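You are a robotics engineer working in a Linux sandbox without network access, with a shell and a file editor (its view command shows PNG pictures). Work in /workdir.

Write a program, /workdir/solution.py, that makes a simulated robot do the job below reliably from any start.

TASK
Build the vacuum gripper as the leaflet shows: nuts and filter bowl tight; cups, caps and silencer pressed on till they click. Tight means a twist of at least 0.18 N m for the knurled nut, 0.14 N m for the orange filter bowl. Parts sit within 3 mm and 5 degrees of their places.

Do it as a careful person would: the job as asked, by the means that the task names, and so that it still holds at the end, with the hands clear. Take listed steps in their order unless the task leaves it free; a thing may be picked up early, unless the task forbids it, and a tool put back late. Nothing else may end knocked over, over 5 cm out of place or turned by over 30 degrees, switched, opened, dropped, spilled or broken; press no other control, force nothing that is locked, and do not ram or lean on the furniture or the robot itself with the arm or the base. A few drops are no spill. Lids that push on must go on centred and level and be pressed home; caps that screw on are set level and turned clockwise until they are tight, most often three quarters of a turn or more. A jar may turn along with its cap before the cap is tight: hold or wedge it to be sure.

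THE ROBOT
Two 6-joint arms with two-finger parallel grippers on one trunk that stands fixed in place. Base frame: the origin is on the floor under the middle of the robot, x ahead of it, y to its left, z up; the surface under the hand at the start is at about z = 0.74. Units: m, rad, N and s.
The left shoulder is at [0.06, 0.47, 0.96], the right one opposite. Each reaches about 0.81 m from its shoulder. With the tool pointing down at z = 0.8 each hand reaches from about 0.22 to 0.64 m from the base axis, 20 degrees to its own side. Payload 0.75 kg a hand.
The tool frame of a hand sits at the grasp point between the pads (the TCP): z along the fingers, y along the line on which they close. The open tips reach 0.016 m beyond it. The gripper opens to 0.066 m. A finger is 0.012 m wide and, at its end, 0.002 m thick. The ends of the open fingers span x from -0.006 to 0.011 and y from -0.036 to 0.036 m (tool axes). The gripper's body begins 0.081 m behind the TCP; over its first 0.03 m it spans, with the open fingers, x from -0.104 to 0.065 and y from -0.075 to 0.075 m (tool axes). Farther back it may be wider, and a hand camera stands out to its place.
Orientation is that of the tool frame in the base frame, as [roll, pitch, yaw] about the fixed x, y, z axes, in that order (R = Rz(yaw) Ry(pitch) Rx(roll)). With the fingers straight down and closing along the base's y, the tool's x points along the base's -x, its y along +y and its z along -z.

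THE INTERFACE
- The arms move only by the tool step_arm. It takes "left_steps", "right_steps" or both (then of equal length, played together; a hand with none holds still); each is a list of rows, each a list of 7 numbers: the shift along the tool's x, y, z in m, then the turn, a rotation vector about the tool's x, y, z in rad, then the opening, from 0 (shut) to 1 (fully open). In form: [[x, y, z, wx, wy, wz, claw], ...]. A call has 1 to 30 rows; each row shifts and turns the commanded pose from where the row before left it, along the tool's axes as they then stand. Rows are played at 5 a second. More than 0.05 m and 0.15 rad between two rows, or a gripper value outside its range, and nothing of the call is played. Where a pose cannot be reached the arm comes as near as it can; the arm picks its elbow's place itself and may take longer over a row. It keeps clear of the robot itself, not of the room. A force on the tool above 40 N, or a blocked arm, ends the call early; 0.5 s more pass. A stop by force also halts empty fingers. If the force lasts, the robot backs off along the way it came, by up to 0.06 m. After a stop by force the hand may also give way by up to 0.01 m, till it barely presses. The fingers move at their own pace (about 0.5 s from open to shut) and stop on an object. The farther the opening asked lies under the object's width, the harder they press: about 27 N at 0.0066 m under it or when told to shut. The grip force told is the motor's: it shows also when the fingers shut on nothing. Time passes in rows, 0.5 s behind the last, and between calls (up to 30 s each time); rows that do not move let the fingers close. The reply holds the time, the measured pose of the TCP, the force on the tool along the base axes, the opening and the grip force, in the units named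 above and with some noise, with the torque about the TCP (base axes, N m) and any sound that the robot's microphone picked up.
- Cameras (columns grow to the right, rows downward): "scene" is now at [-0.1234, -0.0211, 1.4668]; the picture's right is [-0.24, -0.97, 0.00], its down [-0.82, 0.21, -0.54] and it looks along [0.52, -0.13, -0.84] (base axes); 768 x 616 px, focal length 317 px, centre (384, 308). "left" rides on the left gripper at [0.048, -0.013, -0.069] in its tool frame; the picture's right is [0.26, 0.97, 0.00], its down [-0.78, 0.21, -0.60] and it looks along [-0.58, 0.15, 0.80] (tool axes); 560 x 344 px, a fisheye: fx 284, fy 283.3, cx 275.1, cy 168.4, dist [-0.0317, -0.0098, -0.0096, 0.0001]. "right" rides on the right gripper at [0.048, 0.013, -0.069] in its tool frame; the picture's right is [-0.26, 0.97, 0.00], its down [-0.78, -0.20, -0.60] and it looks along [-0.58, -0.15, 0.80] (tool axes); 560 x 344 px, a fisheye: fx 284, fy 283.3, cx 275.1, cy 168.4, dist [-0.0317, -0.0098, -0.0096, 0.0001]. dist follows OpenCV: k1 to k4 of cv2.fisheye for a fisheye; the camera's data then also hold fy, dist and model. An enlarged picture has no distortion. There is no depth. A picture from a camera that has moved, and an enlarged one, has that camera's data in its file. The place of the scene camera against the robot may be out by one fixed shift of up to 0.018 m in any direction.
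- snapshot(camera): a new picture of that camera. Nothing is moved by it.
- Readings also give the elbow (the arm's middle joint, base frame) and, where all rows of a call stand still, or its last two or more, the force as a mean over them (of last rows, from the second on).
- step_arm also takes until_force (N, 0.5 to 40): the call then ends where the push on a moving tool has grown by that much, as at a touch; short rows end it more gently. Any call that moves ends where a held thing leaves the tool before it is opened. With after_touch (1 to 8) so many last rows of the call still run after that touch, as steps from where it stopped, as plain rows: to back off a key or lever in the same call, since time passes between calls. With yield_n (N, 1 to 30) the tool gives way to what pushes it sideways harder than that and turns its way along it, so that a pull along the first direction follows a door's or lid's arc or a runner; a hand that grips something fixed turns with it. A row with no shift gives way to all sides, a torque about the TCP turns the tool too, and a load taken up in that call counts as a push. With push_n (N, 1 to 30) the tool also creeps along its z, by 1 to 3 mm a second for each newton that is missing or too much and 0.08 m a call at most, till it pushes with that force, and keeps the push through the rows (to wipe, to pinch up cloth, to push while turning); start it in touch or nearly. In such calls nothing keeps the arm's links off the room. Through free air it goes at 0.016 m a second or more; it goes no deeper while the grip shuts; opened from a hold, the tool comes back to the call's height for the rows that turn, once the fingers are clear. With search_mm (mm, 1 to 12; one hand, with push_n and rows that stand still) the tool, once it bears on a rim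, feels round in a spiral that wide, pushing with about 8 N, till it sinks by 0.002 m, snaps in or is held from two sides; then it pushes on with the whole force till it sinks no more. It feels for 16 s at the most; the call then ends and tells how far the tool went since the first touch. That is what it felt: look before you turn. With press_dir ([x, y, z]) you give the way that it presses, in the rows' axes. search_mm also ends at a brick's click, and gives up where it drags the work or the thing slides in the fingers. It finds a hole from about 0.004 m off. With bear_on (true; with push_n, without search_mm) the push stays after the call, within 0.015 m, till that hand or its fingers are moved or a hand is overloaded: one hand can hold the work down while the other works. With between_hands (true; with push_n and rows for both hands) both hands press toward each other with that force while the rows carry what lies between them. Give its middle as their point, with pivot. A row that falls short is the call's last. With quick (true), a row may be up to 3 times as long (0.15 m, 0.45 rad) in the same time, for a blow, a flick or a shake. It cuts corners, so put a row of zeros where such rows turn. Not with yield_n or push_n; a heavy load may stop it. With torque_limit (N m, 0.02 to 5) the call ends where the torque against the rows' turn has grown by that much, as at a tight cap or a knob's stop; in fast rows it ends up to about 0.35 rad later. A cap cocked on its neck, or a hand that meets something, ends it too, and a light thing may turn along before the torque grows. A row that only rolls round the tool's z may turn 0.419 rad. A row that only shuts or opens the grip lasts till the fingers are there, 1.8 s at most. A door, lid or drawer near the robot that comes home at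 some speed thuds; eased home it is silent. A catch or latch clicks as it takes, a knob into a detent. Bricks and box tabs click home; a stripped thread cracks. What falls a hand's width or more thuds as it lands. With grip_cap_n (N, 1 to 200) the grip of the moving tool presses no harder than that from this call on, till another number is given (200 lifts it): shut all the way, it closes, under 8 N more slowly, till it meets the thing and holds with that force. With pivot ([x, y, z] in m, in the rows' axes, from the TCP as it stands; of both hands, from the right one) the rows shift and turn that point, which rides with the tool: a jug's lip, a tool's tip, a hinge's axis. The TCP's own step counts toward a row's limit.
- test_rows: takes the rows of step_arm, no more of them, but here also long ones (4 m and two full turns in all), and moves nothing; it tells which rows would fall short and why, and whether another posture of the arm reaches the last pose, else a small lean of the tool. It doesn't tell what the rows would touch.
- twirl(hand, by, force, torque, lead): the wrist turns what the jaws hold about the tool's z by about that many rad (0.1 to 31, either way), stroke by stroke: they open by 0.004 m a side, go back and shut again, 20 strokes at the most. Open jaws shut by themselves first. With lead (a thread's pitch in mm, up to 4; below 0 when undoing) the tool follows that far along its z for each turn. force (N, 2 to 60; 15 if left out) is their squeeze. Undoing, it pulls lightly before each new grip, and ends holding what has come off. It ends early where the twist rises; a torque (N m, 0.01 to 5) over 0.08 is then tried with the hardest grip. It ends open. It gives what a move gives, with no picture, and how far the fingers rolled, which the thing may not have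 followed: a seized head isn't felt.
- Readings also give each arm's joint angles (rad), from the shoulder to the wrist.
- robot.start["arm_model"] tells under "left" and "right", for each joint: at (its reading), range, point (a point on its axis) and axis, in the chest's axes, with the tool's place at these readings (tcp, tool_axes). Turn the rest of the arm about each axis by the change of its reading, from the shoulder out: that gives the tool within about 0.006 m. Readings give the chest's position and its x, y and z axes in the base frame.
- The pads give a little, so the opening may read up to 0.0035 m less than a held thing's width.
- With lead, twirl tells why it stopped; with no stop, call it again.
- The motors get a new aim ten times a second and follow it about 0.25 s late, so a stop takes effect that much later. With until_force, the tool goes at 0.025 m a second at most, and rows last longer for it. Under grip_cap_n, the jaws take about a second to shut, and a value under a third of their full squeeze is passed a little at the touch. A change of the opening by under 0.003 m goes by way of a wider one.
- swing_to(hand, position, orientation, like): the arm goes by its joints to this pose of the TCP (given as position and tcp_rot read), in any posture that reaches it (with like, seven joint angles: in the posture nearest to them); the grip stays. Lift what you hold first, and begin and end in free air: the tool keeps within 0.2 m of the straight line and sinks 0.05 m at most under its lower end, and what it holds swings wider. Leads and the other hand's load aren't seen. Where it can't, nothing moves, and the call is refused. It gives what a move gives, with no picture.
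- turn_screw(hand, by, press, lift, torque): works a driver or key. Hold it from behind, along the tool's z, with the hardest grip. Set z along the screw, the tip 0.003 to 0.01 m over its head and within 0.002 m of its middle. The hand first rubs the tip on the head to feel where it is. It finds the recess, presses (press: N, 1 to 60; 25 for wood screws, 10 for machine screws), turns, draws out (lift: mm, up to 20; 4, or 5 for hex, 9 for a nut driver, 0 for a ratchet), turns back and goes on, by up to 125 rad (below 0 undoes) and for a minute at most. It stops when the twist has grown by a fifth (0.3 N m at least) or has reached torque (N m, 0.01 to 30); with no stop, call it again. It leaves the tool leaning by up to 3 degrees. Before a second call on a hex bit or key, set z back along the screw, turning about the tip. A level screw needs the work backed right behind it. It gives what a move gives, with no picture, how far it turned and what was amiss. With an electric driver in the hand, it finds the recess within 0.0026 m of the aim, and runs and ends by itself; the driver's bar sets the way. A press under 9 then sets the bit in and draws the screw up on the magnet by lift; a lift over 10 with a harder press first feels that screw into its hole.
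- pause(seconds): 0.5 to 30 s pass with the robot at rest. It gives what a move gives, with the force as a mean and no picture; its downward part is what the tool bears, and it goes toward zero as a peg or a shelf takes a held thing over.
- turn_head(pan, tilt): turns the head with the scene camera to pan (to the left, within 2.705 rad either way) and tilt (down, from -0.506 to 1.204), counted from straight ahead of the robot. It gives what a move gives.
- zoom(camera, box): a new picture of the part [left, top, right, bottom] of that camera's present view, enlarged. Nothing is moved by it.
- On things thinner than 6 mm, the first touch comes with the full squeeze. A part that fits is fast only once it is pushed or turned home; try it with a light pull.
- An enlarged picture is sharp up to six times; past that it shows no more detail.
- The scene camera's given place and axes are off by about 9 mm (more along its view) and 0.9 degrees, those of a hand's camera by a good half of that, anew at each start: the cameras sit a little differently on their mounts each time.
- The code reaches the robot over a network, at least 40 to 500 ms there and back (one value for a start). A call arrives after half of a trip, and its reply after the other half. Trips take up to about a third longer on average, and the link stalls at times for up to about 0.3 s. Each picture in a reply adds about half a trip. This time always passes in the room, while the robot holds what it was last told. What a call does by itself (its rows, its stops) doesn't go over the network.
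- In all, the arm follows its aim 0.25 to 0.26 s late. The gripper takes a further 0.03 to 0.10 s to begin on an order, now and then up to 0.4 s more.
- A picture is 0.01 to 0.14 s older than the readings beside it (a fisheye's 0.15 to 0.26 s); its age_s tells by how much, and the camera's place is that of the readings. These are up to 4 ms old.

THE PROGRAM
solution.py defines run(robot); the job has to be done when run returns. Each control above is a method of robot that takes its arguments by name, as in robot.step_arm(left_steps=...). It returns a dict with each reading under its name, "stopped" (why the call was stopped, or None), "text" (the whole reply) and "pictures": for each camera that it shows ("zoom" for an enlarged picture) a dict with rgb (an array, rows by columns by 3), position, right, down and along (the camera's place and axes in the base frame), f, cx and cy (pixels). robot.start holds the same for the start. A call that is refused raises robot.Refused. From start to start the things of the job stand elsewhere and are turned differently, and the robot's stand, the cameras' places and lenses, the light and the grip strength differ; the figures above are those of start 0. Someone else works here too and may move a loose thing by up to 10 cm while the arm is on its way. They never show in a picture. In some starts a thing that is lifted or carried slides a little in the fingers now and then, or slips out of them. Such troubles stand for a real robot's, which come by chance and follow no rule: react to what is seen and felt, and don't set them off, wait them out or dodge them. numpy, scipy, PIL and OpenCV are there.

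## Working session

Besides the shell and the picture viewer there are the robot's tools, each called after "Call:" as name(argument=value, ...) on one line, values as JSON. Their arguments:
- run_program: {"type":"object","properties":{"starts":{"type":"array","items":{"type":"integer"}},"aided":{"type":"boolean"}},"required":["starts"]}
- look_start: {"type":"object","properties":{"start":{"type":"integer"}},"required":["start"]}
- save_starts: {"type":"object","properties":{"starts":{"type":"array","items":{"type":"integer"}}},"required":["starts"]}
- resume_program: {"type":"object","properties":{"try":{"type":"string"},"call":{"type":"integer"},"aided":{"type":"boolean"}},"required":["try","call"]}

Start 0 reads:
clock: 0.0
left_position: [0.2794, 0.0709, 1.062]
left_tcp_rot: [3.128, -0.009, 3.138]
left_contact_force: [0.4, -0.6, -0.2]
left_ft_torque: [-0.04, -0.06, -0.01]
left_gripper_width: 0.066
left_finger_force: 0.0
left_joint angles: [1.068, 0.361, 0.0, 1.066, 0.002, 1.73, 1.063]
left_elbow: [0.1379, 0.328, 1.2189]
right_position: [0.3745, -0.2524, 1.0459]
right_tcp_rot: [-3.131, -0.012, -3.14]
right_contact_force: [0.2, -0.4, -0.2]
right_ft_torque: [0.01, -0.02, 0.01]
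right_gripper_width: 0.066
right_finger_force: 0.1
right_joint angles: [0.606, 0.089, 0.0, 1.51, -0.002, 1.56, 0.602]
right_elbow: [0.1301, -0.421, 1.2542]
chest position: [-0.0001, -0.0001, 0.9601]
chest axes: [[1.0, 0.0, 0.0], [0.0, 1.0, 0.0], [0.0, 0.0, 1.0]]
head pan, tilt: [-0.246, 1.0]
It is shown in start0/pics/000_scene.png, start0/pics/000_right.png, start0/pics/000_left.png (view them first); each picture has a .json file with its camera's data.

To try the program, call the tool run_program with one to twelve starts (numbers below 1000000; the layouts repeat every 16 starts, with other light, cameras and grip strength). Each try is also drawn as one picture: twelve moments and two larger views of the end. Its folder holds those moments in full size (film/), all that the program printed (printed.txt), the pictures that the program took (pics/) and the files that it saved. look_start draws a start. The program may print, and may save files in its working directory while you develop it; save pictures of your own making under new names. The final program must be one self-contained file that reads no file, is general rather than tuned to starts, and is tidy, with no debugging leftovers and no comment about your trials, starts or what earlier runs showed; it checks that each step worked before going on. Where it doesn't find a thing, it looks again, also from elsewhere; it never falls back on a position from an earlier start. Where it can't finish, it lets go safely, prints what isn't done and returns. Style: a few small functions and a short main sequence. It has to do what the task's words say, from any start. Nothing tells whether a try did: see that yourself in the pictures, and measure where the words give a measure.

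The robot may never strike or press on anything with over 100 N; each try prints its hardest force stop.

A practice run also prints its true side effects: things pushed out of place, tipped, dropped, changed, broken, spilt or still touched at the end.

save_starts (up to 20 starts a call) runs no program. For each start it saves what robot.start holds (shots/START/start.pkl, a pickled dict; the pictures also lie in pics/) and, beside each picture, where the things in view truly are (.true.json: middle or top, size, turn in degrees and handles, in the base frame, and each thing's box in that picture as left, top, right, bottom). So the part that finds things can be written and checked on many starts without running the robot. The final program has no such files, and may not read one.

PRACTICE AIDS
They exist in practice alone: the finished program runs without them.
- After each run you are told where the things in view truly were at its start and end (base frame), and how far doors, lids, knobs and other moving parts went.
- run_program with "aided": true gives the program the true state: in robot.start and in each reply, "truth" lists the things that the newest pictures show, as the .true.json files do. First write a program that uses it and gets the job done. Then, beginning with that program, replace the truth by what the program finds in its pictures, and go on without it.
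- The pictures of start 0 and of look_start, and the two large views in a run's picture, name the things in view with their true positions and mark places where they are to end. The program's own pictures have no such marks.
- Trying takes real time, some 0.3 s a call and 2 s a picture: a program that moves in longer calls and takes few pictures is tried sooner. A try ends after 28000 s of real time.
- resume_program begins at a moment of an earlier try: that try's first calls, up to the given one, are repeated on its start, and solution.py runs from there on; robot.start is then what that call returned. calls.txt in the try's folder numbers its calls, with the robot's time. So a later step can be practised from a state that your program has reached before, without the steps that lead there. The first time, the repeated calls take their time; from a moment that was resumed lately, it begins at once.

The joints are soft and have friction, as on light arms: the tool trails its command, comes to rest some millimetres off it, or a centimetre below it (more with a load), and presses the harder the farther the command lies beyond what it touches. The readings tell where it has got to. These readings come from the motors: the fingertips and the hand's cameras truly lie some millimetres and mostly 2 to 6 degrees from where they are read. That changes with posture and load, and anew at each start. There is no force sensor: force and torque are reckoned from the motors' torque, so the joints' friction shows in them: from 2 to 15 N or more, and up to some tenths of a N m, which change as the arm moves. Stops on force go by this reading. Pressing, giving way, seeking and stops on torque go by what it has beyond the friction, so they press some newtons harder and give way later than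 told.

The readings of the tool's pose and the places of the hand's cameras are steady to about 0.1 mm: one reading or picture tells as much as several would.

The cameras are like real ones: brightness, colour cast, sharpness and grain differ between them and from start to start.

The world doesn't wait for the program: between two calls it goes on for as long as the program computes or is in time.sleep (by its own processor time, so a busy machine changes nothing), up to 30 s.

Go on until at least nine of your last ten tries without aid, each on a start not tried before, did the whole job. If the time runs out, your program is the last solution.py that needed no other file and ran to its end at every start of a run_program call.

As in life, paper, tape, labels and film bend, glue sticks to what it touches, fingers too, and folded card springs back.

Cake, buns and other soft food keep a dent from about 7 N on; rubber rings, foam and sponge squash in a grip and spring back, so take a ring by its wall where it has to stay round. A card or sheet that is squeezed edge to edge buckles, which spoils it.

```bash
cd /workdir; ls -laR . | head -60; for f in start0/pics/*.json; do echo $f; cat $f; echo; done; nproc; free -g
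```

```text
.:
total 16
drwxr-xr-x  4 agent agent 4096 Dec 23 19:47 .
drwxr-xr-x 22 root  root  4096 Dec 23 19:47 ..
drwxr-xr-x  2 agent agent 4096 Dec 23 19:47 pics
drwxr-xr-x  3 agent agent 4096 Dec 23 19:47 start0

./pics:
total 8
drwxr-xr-x 2 agent agent 4096 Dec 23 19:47 .
drwxr-xr-x 4 agent agent 4096 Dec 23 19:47 ..

./start0:
total 12
drwxr-xr-x 3 agent agent 4096 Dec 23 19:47 .
drwxr-xr-x 4 agent agent 4096 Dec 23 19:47 ..
drwxr-xr-x 2 agent agent 4096 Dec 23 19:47 pics

./start0/pics:
total 1256
drwxr-xr-x 2 agent agent   4096 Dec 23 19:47 .
drwxr-xr-x 3 agent agent   4096 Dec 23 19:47 ..
-rw-r--r-- 1 agent agent    273 Jan  1  1970 000_left.json
-rw-r--r-- 1 agent agent 315338 Jan  1  1970 000_left.png
-rw-r--r-- 1 agent agent    276 Jan  1  1970 000_right.json
-rw-r--r-- 1 agent agent 325540 Jan  1  1970 000_right.png
-rw-r--r-- 1 agent agent    199 Jan  1  1970 000_scene.json
-rw-r--r-- 1 agent agent 619037 Jan  1  1970 000_scene.png
start0/pics/000_left.json
{"position": [0.2314, 0.0577, 1.133], "right": [-0.2522, 0.9675, 0.0163], "down": [0.7827, 0.1941, 0.5915], "along": [0.569, 0.162, -0.8062], "f": 284.0, "cx": 275.1, "cy": 168.4, "fy": 283.3, "dist": [-0.0317, -0.0098, -0.0096, 0.0001], "model": "fisheye", "age_s": 0.163}
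start0/pics/000_right.json
{"position": [0.3278, -0.2389, 1.1152], "right": [0.2534, 0.9673, -0.0128], "down": [0.7838, -0.1976, 0.5889], "along": [0.567, -0.1593, -0.8081], "f": 284.0, "cx": 275.1, "cy": 168.4, "fy": 283.3, "dist": [-0.0317, -0.0098, -0.0096, 0.0001], "model": "fisheye", "age_s": 0.2}
start0/pics/000_scene.json
{"position": [-0.1234, -0.0211, 1.4668], "right": [-0.2445, -0.9697, 0.0], "down": [-0.8162, 0.2058, -0.5399], "along": [0.5235, -0.132, -0.8417], "f": 317.3, "cx": 384.0, "cy": 308.0, "age_s": 0.03}
2
               total        used        free      shared  buff/cache   available
Mem:               3           0           3           0           0           3
Swap:              0           0           0
```

View /workdir/start0/pics/000_scene.png

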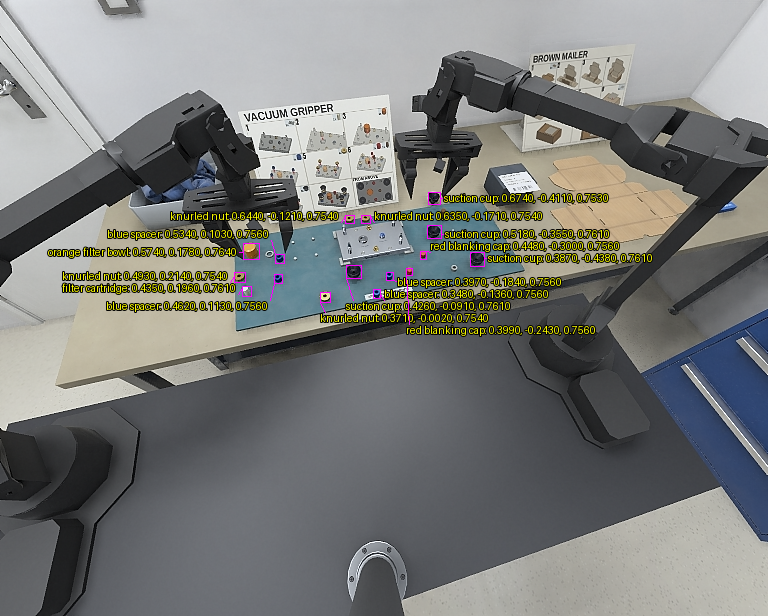

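View /workdir/start0/pics/000_right.png

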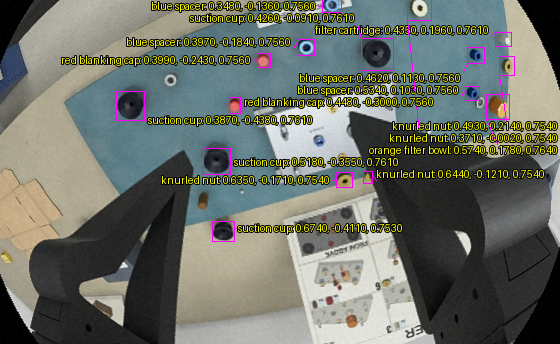

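View /workdir/start0/pics/000_left.png

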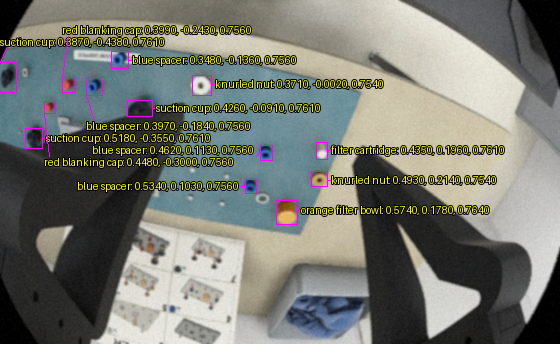

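Call:
save_starts(starts=[0,1,2,3,4,5,6,7,8,9,10,11,12,13,14,15])

```text
shots/0: start.pkl, pics/000_scene.true.json, pics/000_right.true.json, pics/000_left.true.json
shots/1: start.pkl, pics/000_scene.true.json, pics/000_right.true.json, pics/000_left.true.json
shots/2: start.pkl, pics/000_scene.true.json, pics/000_right.true.json, pics/000_left.true.json
shots/3: start.pkl, pics/000_scene.true.json, pics/000_right.true.json, pics/000_left.true.json
shots/4: start.pkl, pics/000_scene.true.json, pics/000_right.true.json, pics/000_left.true.json
shots/5: start.pkl, pics/000_scene.true.json, pics/000_right.true.json, pics/000_left.true.json
shots/6: start.pkl, pics/000_scene.true.json, pics/000_right.true.json, pics/000_left.true.json
shots/7: start.pkl, pics/000_scene.true.json, pics/000_right.true.json, pics/000_left.true.json
shots/8: start.pkl, pics/000_scene.true.json, pics/000_right.true.json, pics/000_left.true.json
shots/9: start.pkl, pics/000_scene.true.json, pics/000_right.true.json, pics/000_left.true.json
shots/10: start.pkl, pics/000_scene.true.json, pics/000_right.true.json, pics/000_left.true.json
shots/11: start.pkl, pics/000_scene.true.json, pics/000_right.true.json, pics/000_left.true.json
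shots/12: start.pkl, pics/000_scene.true.json, pics/000_right.true.json, pics/000_left.true.json
shots/13: start.pkl, pics/000_scene.true.json, pics/000_right.true.json, pics/000_left.true.json
shots/14: start.pkl, pics/000_scene.true.json, pics/000_right.true.json, pics/000_left.true.json
shots/15: start.pkl, pics/000_scene.true.json, pics/000_right.true.json, pics/000_left.true.json
```

```bash
cd /workdir; cat > solution.py <<'EOF'
def run(robot):
    print({k:(v if k not in ('pictures',) else list(v)) for k,v in robot.start.items()})
    r = robot.zoom(camera="scene", box=[236,90,404,220])
    print(r['text'])
    for b in ([240,110,325,175],[315,100,400,165],[240,150,325,215],[315,145,400,210],[325,205,425,280],[225,215,330,310],[400,180,510,280]):
        robot.zoom(camera="scene", box=b)
EOF
```

```text
(no output)
```

Call:
run_program(starts=[0], aided=true)

```text
start 0: the program ran to its end; ended at 4 s after 8 calls; force stops 0; side effects: none; picture: runs/002_start0/film.png
truly, at the start (base frame, m): blue spacer middle [0.397, -0.184, 0.756], turned -95.0 degrees; blue spacer middle [0.534, 0.103, 0.756], turned 100.0 degrees; blue spacer middle [0.348, -0.136, 0.756], turned -96.0 degrees; blue spacer middle [0.462, 0.113, 0.756], turned 91.0 degrees; filter cartridge middle [0.435, 0.196, 0.761], turned 49.0 degrees; knurled nut middle [0.644, -0.121, 0.754], turned 6.0 degrees; suction cup middle [0.518, -0.355, 0.761], turned -37.0 degrees; knurled nut middle [0.635, -0.171, 0.754], turned -111.0 degrees; suction cup middle [0.387, -0.438, 0.761], turned 79.0 degrees; knurled nut middle [0.493, 0.214, 0.754], turned -129.0 degrees; suction cup middle [0.426, -0.091, 0.761], turned 129.0 degrees; knurled nut middle [0.371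, -0.002, 0.754], turned -64.0 degrees; suction cup middle [0.674, -0.411, 0.753], turned 8.0 degrees; red blanking cap middle [0.448, -0.3, 0.756], turned 100.0 degrees; red blanking cap middle [0.399, -0.243, 0.756], turned 146.0 degrees; orange filter bowl middle [0.574, 0.178, 0.764], turned -97.0 degrees
truly, at the end (base frame, m): blue spacer middle [0.397, -0.184, 0.756], turned -95.0 degrees; blue spacer middle [0.534, 0.103, 0.756], turned 100.0 degrees; blue spacer middle [0.348, -0.136, 0.756], turned -96.0 degrees; blue spacer middle [0.462, 0.113, 0.756], turned 91.0 degrees; filter cartridge middle [0.435, 0.196, 0.761], turned 49.0 degrees; knurled nut middle [0.644, -0.121, 0.754], turned 6.0 degrees; suction cup middle [0.518, -0.355, 0.761], turned -37.0 degrees; knurled nut middle [0.635, -0.171, 0.754], turned -111.0 degrees; suction cup middle [0.387, -0.438, 0.761], turned 79.0 degrees; knurled nut middle [0.493, 0.214, 0.754], turned -129.0 degrees; suction cup middle [0.426, -0.091, 0.761], turned 129.0 degrees; knurled nut middle [0.371, -0.002, 0.754], turned -64.0 degrees; suction cup middle [0.674, -0.411, 0.753], turned 8.0 degrees; red blanking cap middle [0.448, -0.3, 0.756], turned 100.0 degrees; red blanking cap middle [0.399, -0.243, 0.756], turned 146.0 degrees; orange filter bowl middle [0.574, 0.178, 0.764], turned -97.0 degrees
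ion cup', 'centre': [0.426, -0.091, 0.761], 'size': [0.04, 0.04, 0.026], 'yaw': 129.0, 'tilt': 0, 'foot_top_z': [0.748, 0.774]}, {'name': 'knurled nut', 'centre': [0.371, -0.002, 0.754], 'size': [0.027, 0.027, 0.012], 'yaw': -64.0, 'tilt': 0, 'foot_top_z': [0.748, 0.76]}, {'name': 'suction cup', 'centre': [0.674, -0.411, 0.753], 'size': [0.04, 0.04, 0.026], 'yaw': 8.0, 'tilt': 0, 'foot_top_z': [0.74, 0.766]}, {'name': 'red blanking cap', 'centre': [0.448, -0.3, 0.756], 'size': [0.016, 0.016, 0.016], 'yaw': 100.0, 'tilt': 0, 'foot_top_z': [0.748, 0.764]}, {'name': 'red blanking cap', 'centre': [0.399, -0.243, 0.756], 'size': [0.016, 0.016, 0.016], 'yaw': 146.0, 'tilt': 0, 'foot_top_z': [0.748, 0.764]}, {'name': 'orange filter bowl', 'centre': [0.574, 0.178, 0.764], 'size': [0.035, 0.035, 0.033], 'yaw': -97.0, 'tilt': 0, 'foot_top_z': [0.748, 0.781]}], 'pictures': ['scene', 'right', 'left'], 'arm_model': {'left': {'at': [1.06727, 0.36181, 0.0, 1.06727, 0.00244, 1.72945, 1.06256], 'range': [[-3.05433, 3.05433], [-1.81514, 1.22173], [0.0, 0.0], [0.03491, 3.10669], [-3.05433, 3.05433], [-1.8326, 2.19911], [-3.05433, 3.05433]], 'point': [[0.06, 0.47, -0.0481], [0.06, 0.47, 0.0], [0.06, 0.47, 0.0], [0.1381, 0.3282, 0.2595], [0.2336, 0.1548, 0.2878], [0.2814, 0.0681, 0.3019], [0.2803, 0.0695, 0.1972]], 'axis': [[0.0, 0.0, -1.0], [0.8759, 0.4825, 0.0], [0.0, 0.0, 0.0], [0.8759, 0.4825, 0.0], [-0.4776, 0.8671, -0.1413], [0.8761, 0.4822, -0.0024], [0.0102, -0.0136, 0.9999]], 'slides': [False, False, False, False, False, False, False], 'tcp': [0.2794, 0.0708, 0.1022], 'tool_axes': [[-0.9999, 0.0043, 0.0095], [0.0044, 0.9999, 0.0136], [-0.0094, 0.0136, -0.9999]]}, 'right': {'at': [0.6058, 0.08814, 0.0, 1.50919, -0.0014, 1.56032, 0.60249], 'range': [[-3.05433, 3.05433], [-1.81514, 1.22173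], [0.0, 0.0], [0.03491, 3.10669], [-3.05433, 3.05433], [-1.8326, 2.19911], [-3.05433, 3.05433]], 'point': [[0.06, -0.47, -0.048], [0.06, -0.47, 0.0], [0.06, -0.47, 0.0], [0.1305, -0.4212, 0.2936], [0.2948, -0.3073, 0.2883], [0.377, -0.2504, 0.2856], [0.3757, -0.2515, 0.1809]], 'axis': [[0.0, 0.0, 1.0], [-0.5695, 0.822, 0.0], [0.0, 0.0, 0.0], [-0.5695, 0.822, 0.0], [0.8217, 0.5693, -0.0266], [-0.5695, 0.822, -0.0014], [-0.0124, -0.0103, -0.9999]], 'slides': [False, False, False, False, False, False, False], 'tcp': [0.3746, -0.2525, 0.0859], 'tool_axes': [[-0.9999, -0.0025, 0.0117], [-0.0027, 0.9999, -0.0103], [-0.0117, -0.0103, -0.9999]]}}}
4.57 times; it has an f, cx and cy of its own
```

```bash
cd /workdir; ls -R runs | head -60; cat runs/002_start0/printed.txt | head -c 3000; echo; cat shots/0/pics/000_scene.true.json; cat runs/002_start0/calls.txt
```

```text
runs:
002_start0

runs/002_start0:
calls.txt
film
film.png
pics
printed.txt
solution.py

runs/002_start0/film:
00_0s.png
01_0s.png
02_0s.png
03_0s.png
04_0s.png
05_0s.png
06_4s.png
07_4s.png
08_4s.png
09_4s.png
10_4s.png
11_4s.png

runs/002_start0/pics:
000_left.json
000_left.png
000_right.json
000_right.png
000_scene.json
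000_scene.png
001_zoom.json
001_zoom.png
002_zoom.json
002_zoom.png
003_zoom.json
003_zoom.png
004_zoom.json
004_zoom.png
005_zoom.json
005_zoom.png
006_zoom.json
006_zoom.png
007_zoom.json
007_zoom.png
008_zoom.json
008_zoom.png
{'stopped': None, 'text': 'clock: 0.0\nleft_position: [0.2794, 0.0709, 1.062]\nleft_tcp_rot: [3.128, -0.009, 3.138]\nleft_contact_force: [0.4, -0.6, -0.2]\nleft_ft_torque: [-0.04, -0.06, -0.01]\nleft_gripper_width: 0.066\nleft_finger_force: 0.0\nleft_joint angles: [1.068, 0.361, 0.0, 1.066, 0.002, 1.73, 1.063]\nleft_elbow: [0.1379, 0.328, 1.2189]\nright_position: [0.3745, -0.2524, 1.0459]\nright_tcp_rot: [-3.131, -0.012, -3.14]\nright_contact_force: [0.2, -0.4, -0.2]\nright_ft_torque: [0.01, -0.02, 0.01]\nright_gripper_width: 0.066\nright_finger_force: 0.1\nright_joint angles: [0.606, 0.089, 0.0, 1.51, -0.002, 1.56, 0.602]\nright_elbow: [0.1301, -0.421, 1.2542]\nchest position: [-0.0001, -0.0001, 0.9601]\nchest axes: [[1.0, 0.0, 0.0], [0.0, 1.0, 0.0], [0.0, 0.0, 1.0]]\nhead pan, tilt: [-0.246, 1.0]', 'clock': 0.0, 'left_position': [0.2794, 0.0709, 1.062], 'left_tcp_rot': [3.128, -0.009, 3.138], 'left_contact_force': [0.4, -0.6, -0.2], 'left_ft_torque': [-0.04, -0.06, -0.01], 'left_gripper_width': 0.066, 'left_finger_force': 0.0, 'left_joint angles': [1.068, 0.361, 0.0, 1.066, 0.002, 1.73, 1.063], 'left_elbow': [0.1379, 0.328, 1.2189], 'right_position': [0.3745, -0.2524, 1.0459], 'right_tcp_rot': [-3.131, -0.012, -3.14], 'right_contact_force': [0.2, -0.4, -0.2], 'right_ft_torque': [0.01, -0.02, 0.01], 'right_gripper_width': 0.066, 'right_finger_force': 0.1, 'right_joint angles': [0.606, 0.089, 0.0, 1.51, -0.002, 1.56, 0.602], 'right_elbow': [0.1301, -0.421, 1.2542], 'chest position': [-0.0001, -0.0001, 0.9601], 'chest axes': [[1.0, 0.0, 0.0], [0.0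, 1.0, 0.0], [0.0, 0.0, 1.0]], 'head pan, tilt': [-0.246, 1.0], 'truth': [{'name': 'blue spacer', 'centre': [0.397, -0.184, 0.756], 'size': [0.019, 0.019, 0.016], 'yaw': -95.0, 'tilt': 0, 'foot_top_z': [0.748, 0.764]}, {'name': 'blue spacer', 'centre': [0.534, 0.103, 0.756], 'size': [0.019, 0.019, 0.016], 'yaw': 100.0, 'tilt': 0, 'foot_top_z': [0.748, 0.764]}, {'name': 'blue spacer', 'centre': [0.348, -0.136, 0.756], 'size': [0.019, 0.019, 0.016], 'yaw': -96.0, 'tilt': 0, 'foot_top_z': [0.748, 0.764]}, {'name': 'blue spacer', 'centre': [0.462, 0.113, 0.756], 'size': [0.019, 0.019, 0.016], 'yaw': 91.0, 'tilt': 0, 'foot_top_z': [0.748, 0.764]}, {'name': 'filter cartridge', 'centre': [0.435, 0.196, 0.761], 'size': [0.014, 0.014, 0.026], 'yaw': 49.0, 'tilt': 0, 'foot_top_z': [0.748, 0.774]}, {'name': 'knurled nut', 'centre': [0.644, -0.121, 0.754], 'size': [0.027, 0.027, 0.012], 'yaw': 6.0, 'tilt': 0, 'foot_top_z': [0.748, 0.76]}, {'name': 'suction cup', 'centre': [0.518, -0.355, 0.761], 'size': [0.04, 0.04, 0.026], 'yaw': -37.0, 'tilt': 0, 'foot_top_z': [0.748, 0.774]}, {'name': 'knurled nut', 'centre': [0.635, -0.171, 0.754], 'size': [0.027, 0.027, 0.012], 'yaw': -111.0, 'tilt': 0, 'foot_top_z': [0.748, 0.76]}, {'name': 'suction cup', 'centre': [0.387, -0.438, 0.761], 'size': [0.04, 0.04, 0.026], 'yaw': 79.0, 'tilt': 0, 'foot_top_z': [0.748, 0.774]}, {'name': 'knurled nut', 'centre': [0.493, 0.214, 0.754], 
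{"time_s": 0.0, "things": [{"name": "blue spacer", "centre": [0.397, -0.184, 0.756], "size": [0.019, 0.019, 0.016], "yaw": -95.0, "tilt": 0, "foot_top_z": [0.748, 0.764], "box": [386, 272, 393, 280]}, {"name": "blue spacer", "centre": [0.534, 0.103, 0.756], "size": [0.019, 0.019, 0.016], "yaw": 100.0, "tilt": 0, "foot_top_z": [0.748, 0.764], "box": [275, 254, 284, 263]}, {"name": "blue spacer", "centre": [0.348, -0.136, 0.756], "size": [0.019, 0.019, 0.016], "yaw": -96.0, "tilt": 0, "foot_top_z": [0.748, 0.764], "box": [373, 289, 380, 298]}, {"name": "blue spacer", "centre": [0.462, 0.113, 0.756], "size": [0.019, 0.019, 0.016], "yaw": 91.0, "tilt": 0, "foot_top_z": [0.748, 0.764], "box": [274, 274, 282, 283]}, {"name": "filter cartridge", "centre": [0.435, 0.196, 0.761], "size": [0.014, 0.014, 0.026], "yaw": 49.0, "tilt": 0, "foot_top_z": [0.748, 0.774], "box": [242, 286, 251, 296]}, {"name": "knurled nut", "centre": [0.644, -0.121, 0.754], "size": [0.027, 0.027, 0.012], "yaw": 6.0, "tilt": 0, "foot_top_z": [0.748, 0.76], "box": [345, 215, 354, 223]}, {"name": "suction cup", "centre": [0.518, -0.355, 0.761], "size": [0.04, 0.04, 0.026], "yaw": -37.0, "tilt": 0, "foot_top_z": [0.748, 0.774], "box": [427, 225, 441, 238]}, {"name": "knurled nut", "centre": [0.635, -0.171, 0.754], "size": [0.027, 0.027, 0.012], "yaw": -111.0, "tilt": 0, "foot_top_z": [0.748, 0.76], "box": [361, 215, 370, 223]}, {"name": "suction cup", "centre": [0.387, -0.438, 0.761], "size": [0.04, 0.04, 0.026], "yaw": 79.0, "tilt": 0, "foot_top_z": [0.748, 0.774], "box": [470, 252, 484, 266]}, {"name": "knurled nut", "centre": [0.493, 0.214, 0.754], "size": [0.027, 0.027, 0.012], "yaw": -129.0, "tilt": 0, "foot_top_z": [0.748, 0.76], "box": [234, 272, 245, 282]}, {"name": "suction cup", "centre": [0.426, -0.091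, 0.761], "size": [0.04, 0.04, 0.026], "yaw": 129.0, "tilt": 0, "foot_top_z": [0.748, 0.774], "box": [346, 265, 361, 278]}, {"name": "knurled nut", "centre": [0.371, -0.002, 0.754], "size": [0.027, 0.027, 0.012], "yaw": -64.0, "tilt": 0, "foot_top_z": [0.748, 0.76], "box": [320, 292, 330, 302]}, {"name": "suction cup", "centre": [0.674, -0.411, 0.753], "size": [0.04, 0.04, 0.026], "yaw": 8.0, "tilt": 0, "foot_top_z": [0.74, 0.766], "box": [428, 192, 440, 204]}, {"name": "red blanking cap", "centre": [0.448, -0.3, 0.756], "size": [0.016, 0.016, 0.016], "yaw": 100.0, "tilt": 0, "foot_top_z": [0.748, 0.764], "box": [420, 251, 426, 259]}, {"name": "red blanking cap", "centre": [0.399, -0.243, 0.756], "size": [0.016, 0.016, 0.016], "yaw": 146.0, "tilt": 0, "foot_top_z": [0.748, 0.764], "box": [406, 268, 412, 275]}, {"name": "orange filter bowl", "centre": [0.574, 0.178, 0.764], "size": [0.035, 0.035, 0.033], "yaw": -97.0, "tilt": 0, "foot_top_z": [0.748, 0.781], "box": [243, 243, 259, 259]}]}1 0.2 s zoom
2 0.8 s zoom
3 1.3 s zoom
4 1.8 s zoom
5 2.3 s zoom
6 2.8 s zoom
7 3.4 s zoom
8 3.9 s zoom
```

View /workdir/runs/002_start0/film.png

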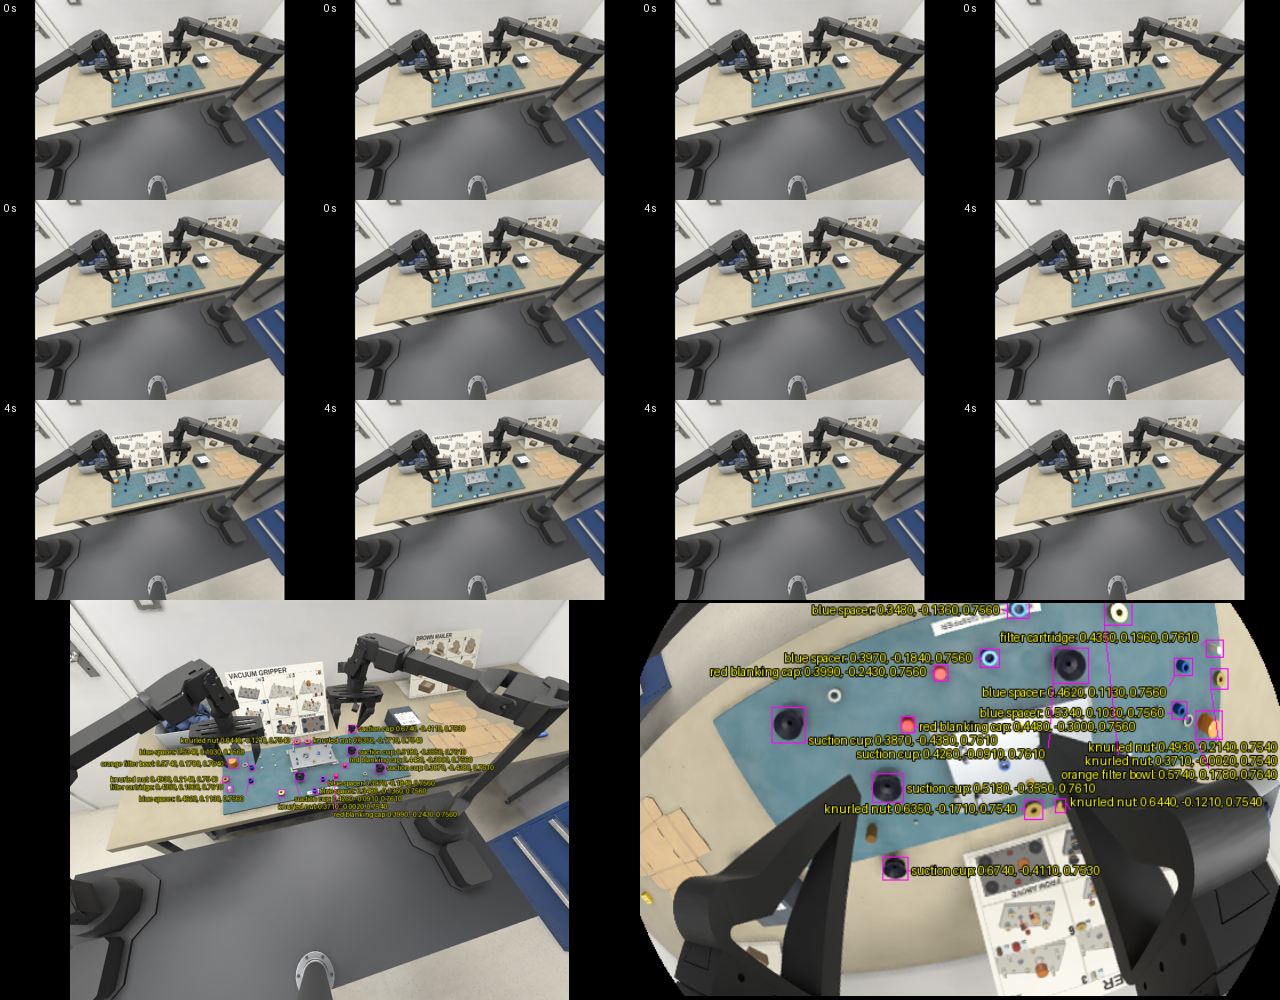

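View /workdir/runs/002_start0/pics/001_zoom.png

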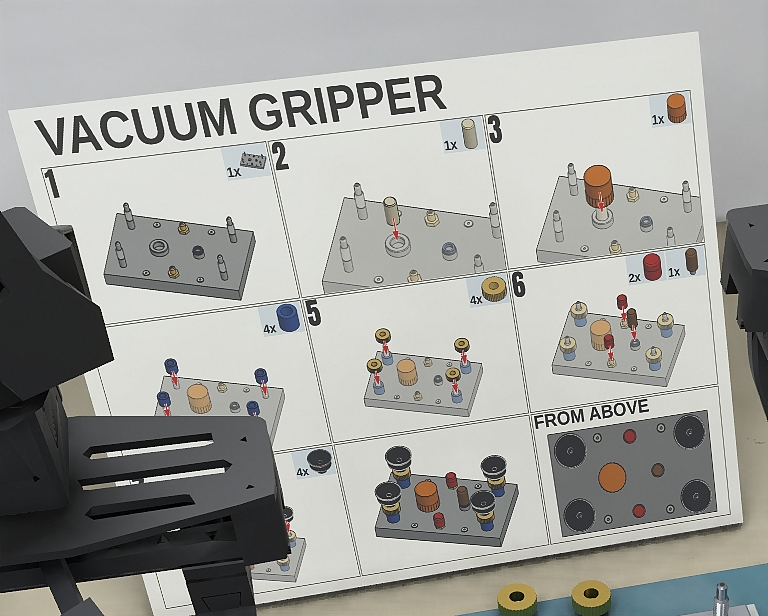

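View /workdir/runs/002_start0/pics/006_zoom.png

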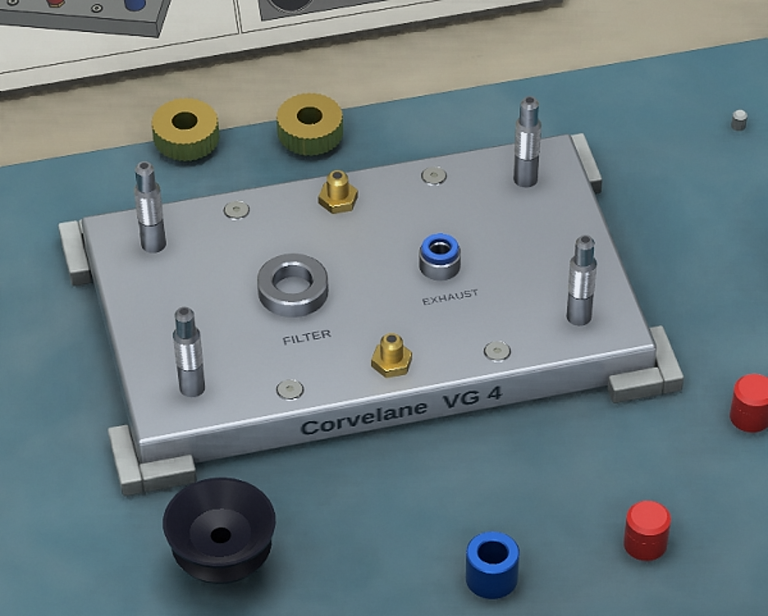

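View /workdir/runs/002_start0/pics/007_zoom.png

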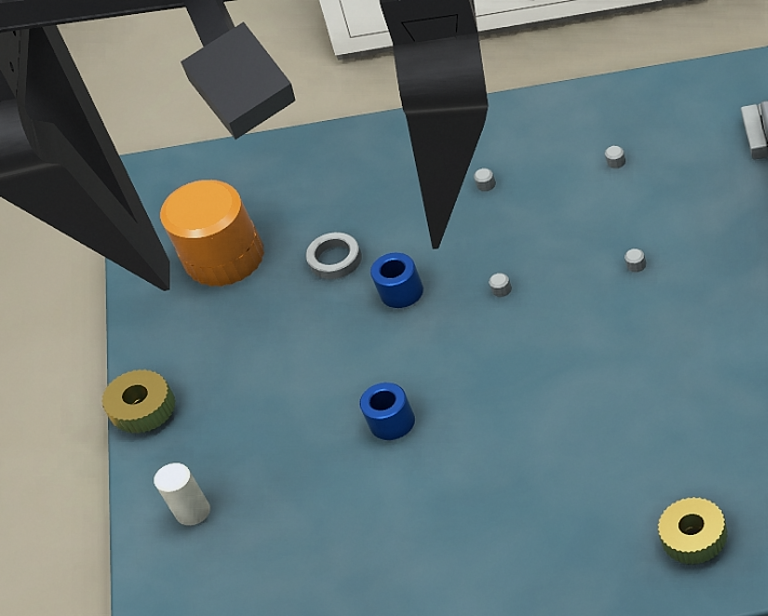

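View /workdir/runs/002_start0/pics/008_zoom.png

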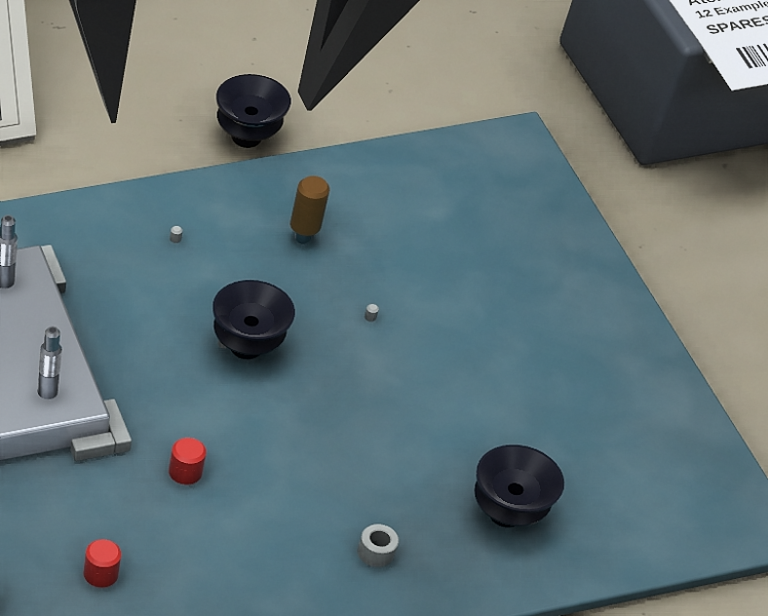

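View /workdir/runs/002_start0/pics/005_zoom.png

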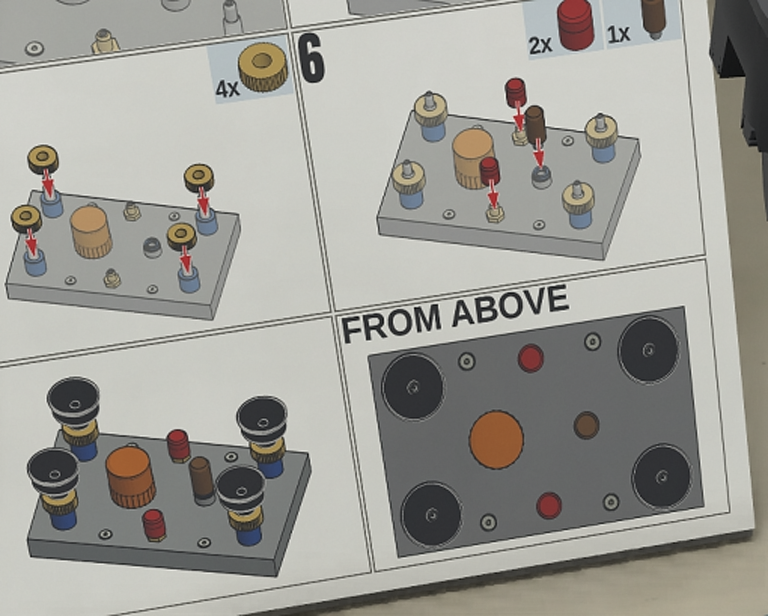

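View /workdir/runs/002_start0/pics/003_zoom.png

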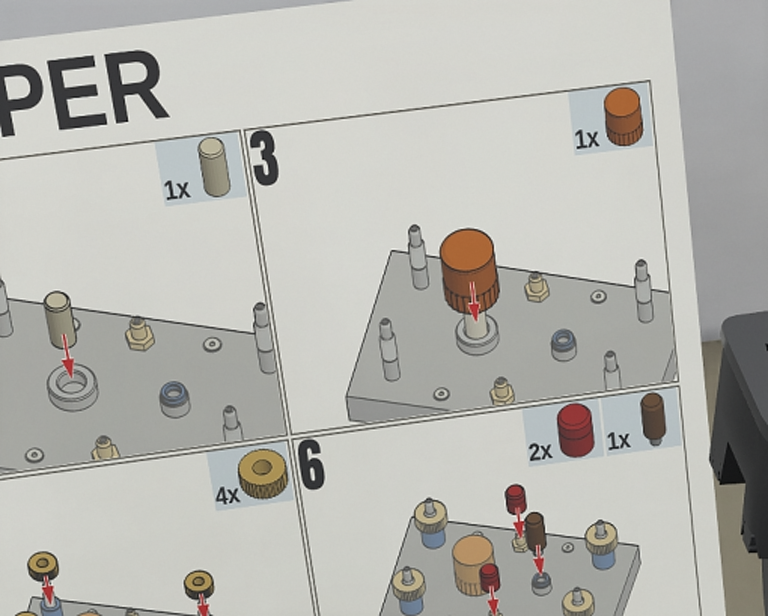

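```bash
cd /workdir; cat > /tmp/m.py <<'EOF'
import pickle, numpy as np, cv2, json
from collections import Counter
ims=[]
for s in range(16):
    d=pickle.load(open(f'shots/{s}/start.pkl','rb'))
    im=d['pictures']['scene']['rgb']
    ims.append(im[60:360,170:600])
    T={}
    for c in ('scene','left','right'):
        for t in json.load(open(f'shots/{s}/pics/000_{c}.true.json'))['things']:
            T[(t['name'],tuple(t['centre']))]=t
    print(s,d['head pan, tilt'],d['left_position'],d['right_position'],d['pictures']['scene']['position'],dict(Counter(k[0] for k in T)))
    P=np.array([k[1] for k in T]); print('   ',P.min(0),P.max(0), set(t['tilt'] for t in T.values()))
for k in range(2):
    rows=[np.hstack(ims[k*8+i*4//1:k*8+i*4+4]) for i in range(2)]
    cv2.imwrite(f'/tmp/m{k}.png',np.vstack(rows)[...,::-1])
EOF
python3 /tmp/m.py; python3 -c "import numpy,scipy,cv2,sys;print(sys.version,numpy.__version__,scipy.__version__,cv2.__version__)"; pip list 2>/dev/null
```

```text
0 [-0.246, 1.0] [0.2794, 0.0709, 1.062] [0.3745, -0.2524, 1.0459] [-0.1234 -0.0211  1.4668] {'blue spacer': 4, 'filter cartridge': 1, 'knurled nut': 4, 'suction cup': 4, 'red blanking cap': 2, 'orange filter bowl': 1}
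    [ 0.348 -0.438  0.753] [0.674 0.214 0.764] {0}
1 [0.026, 1.061] [0.3748, 0.1836, 1.0183] [0.3776, -0.1763, 0.9918] [-0.1263  0.002   1.4618] {'blue spacer': 4, 'filter cartridge': 1, 'knurled nut': 4, 'suction cup': 4, 'red blanking cap': 2, 'orange filter bowl': 1}
    [ 0.348 -0.356  0.749] [0.67  0.351 0.764] {0, 90}
2 [-0.037, 0.778] [0.318, 0.1535, 1.0678] [0.3357, -0.107, 0.9996] [-0.1036 -0.0039  1.4879] {'blue spacer': 4, 'filter cartridge': 1, 'knurled nut': 4, 'suction cup': 4, 'red blanking cap': 2, 'orange filter bowl': 1}
    [ 0.288 -0.327  0.748] [0.61  0.323 0.764] {0, 43}
3 [-0.154, 0.728] [0.3098, 0.1706, 1.0903] [0.2768, -0.082, 1.0645] [-0.1015 -0.0164  1.4932] {'blue spacer': 4, 'filter cartridge': 1, 'knurled nut': 4, 'suction cup': 4, 'red blanking cap': 2, 'orange filter bowl': 1}
    [ 0.312 -0.363  0.754] [0.597 0.342 0.764] {0}
4 [-0.255, 0.812] [0.3514, 0.0179, 0.9881] [0.4095, -0.3434, 1.0144] [-0.109  -0.0254  1.4846] {'blue spacer': 4, 'filter cartridge': 1, 'knurled nut': 4, 'suction cup': 4, 'red blanking cap': 2, 'orange filter bowl': 1}
    [ 0.325 -0.5    0.754] [0.598 0.206 0.764] {0}
5 [-0.126, 0.967] [0.2687, 0.1066, 1.069] [0.3199, -0.1491, 1.0521] [-0.1185 -0.0112  1.4697] {'blue spacer': 4, 'filter cartridge': 1, 'knurled nut': 4, 'suction cup': 4, 'red blanking cap': 2, 'orange filter bowl': 1}
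    [ 0.293 -0.466  0.748] [0.69  0.278 0.764] {0}
6 [-0.03, 0.789] [0.3547, 0.22, 1.0565] [0.3277, -0.1311, 1.025] [-0.1042 -0.003   1.4869] {'blue spacer': 4, 'filter cartridge': 1, 'knurled nut': 4, 'suction cup': 4, 'red blanking cap': 2, 'orange filter bowl': 1}
    [ 0.291 -0.368  0.754] [0.616 0.31  0.764] {0, 54}
7 [-0.084, 0.965] [0.3671, 0.1984, 1.03] [0.2822, -0.0559, 1.0425] [-0.118  -0.0075  1.47  ] {'blue spacer': 4, 'filter cartridge': 1, 'knurled nut': 4, 'suction cup': 4, 'red blanking cap': 2, 'orange filter bowl': 1}
    [ 0.277 -0.325  0.748] [0.559 0.3   0.764] {0, 37}
8 [0.051, 1.025] [0.3255, 0.1374, 1.0422] [0.3278, -0.1298, 1.0107] [-0.1231  0.0043  1.4648] {'blue spacer': 4, 'filter cartridge': 1, 'knurled nut': 4, 'suction cup': 4, 'red blanking cap': 2, 'orange filter bowl': 1}
    [ 0.297 -0.312  0.754] [0.582 0.327 0.764] {0}
9 [-0.161, 0.962] [0.3519, -0.0083, 0.9601] [0.3533, -0.3786, 1.0458] [-0.1186 -0.0143  1.4702] {'blue spacer': 4, 'filter cartridge': 1, 'knurled nut': 4, 'suction cup': 4, 'red blanking cap': 2, 'orange filter bowl': 1}
    [ 0.301 -0.455  0.749] [0.617 0.202 0.764] {0, 90}
10 [-0.073, 0.981] [0.366, 0.2013, 1.0441] [0.3776, -0.1767, 0.9834] [-0.1193 -0.0065  1.4686] {'blue spacer': 4, 'filter cartridge': 1, 'knurled nut': 4, 'suction cup': 4, 'red blanking cap': 2, 'orange filter bowl': 1}
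    [ 0.322 -0.336  0.748] [0.641 0.358 0.761] {0, 90}
11 [0.066, 1.1] [0.371, 0.1907, 1.0265] [0.3098, -0.1706, 1.0656] [-0.13    0.0051  1.4588] {'blue spacer': 4, 'filter cartridge': 1, 'knurled nut': 4, 'suction cup': 4, 'red blanking cap': 2, 'orange filter bowl': 1}
    [ 0.296 -0.413  0.754] [0.59  0.276 0.764] {0}
12 [-0.124, 0.976] [0.3468, 0.0585, 0.9957] [0.4363, -0.3223, 1.037] [-0.1192 -0.0109  1.4691] {'blue spacer': 4, 'filter cartridge': 1, 'knurled nut': 4, 'suction cup': 4, 'red blanking cap': 1, 'orange filter bowl': 1, 'bronze silencer': 1}
    [ 0.308 -0.397  0.748] [0.61  0.319 0.766] {0, 16}
13 [0.119, 0.909] [0.3721, 0.2514, 1.0544] [0.3408, -0.0907, 1.0383] [-0.1137  0.0111  1.4752] {'blue spacer': 4, 'filter cartridge': 1, 'knurled nut': 4, 'suction cup': 4, 'red blanking cap': 2, 'orange filter bowl': 1}
    [ 0.29  -0.347  0.748] [0.685 0.326 0.764] {0}
14 [0.058, 0.798] [0.3544, 0.221, 1.0357] [0.3334, -0.1167, 1.0511] [-0.105   0.0059  1.4859] {'blue spacer': 4, 'filter cartridge': 1, 'knurled nut': 4, 'suction cup': 4, 'red blanking cap': 2, 'orange filter bowl': 1}
    [ 0.289 -0.407  0.754] [0.594 0.314 0.764] {0}
15 [0.239, 0.925] [0.3251, 0.1374, 1.0244] [0.3883, -0.1501, 0.9621] [-0.1169  0.0219  1.4736] {'blue spacer': 4, 'filter cartridge': 1, 'knurled nut': 4, 'suction cup': 4, 'red blanking cap': 2, 'orange filter bowl': 1}
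    [ 0.303 -0.307  0.751] [0.682 0.436 0.761] {0, 44}
3.13.15 (main, Aug  5 2026, 12:25:43) [GCC 15.3.0] 2.3.5 1.16.1 4.12.0
```

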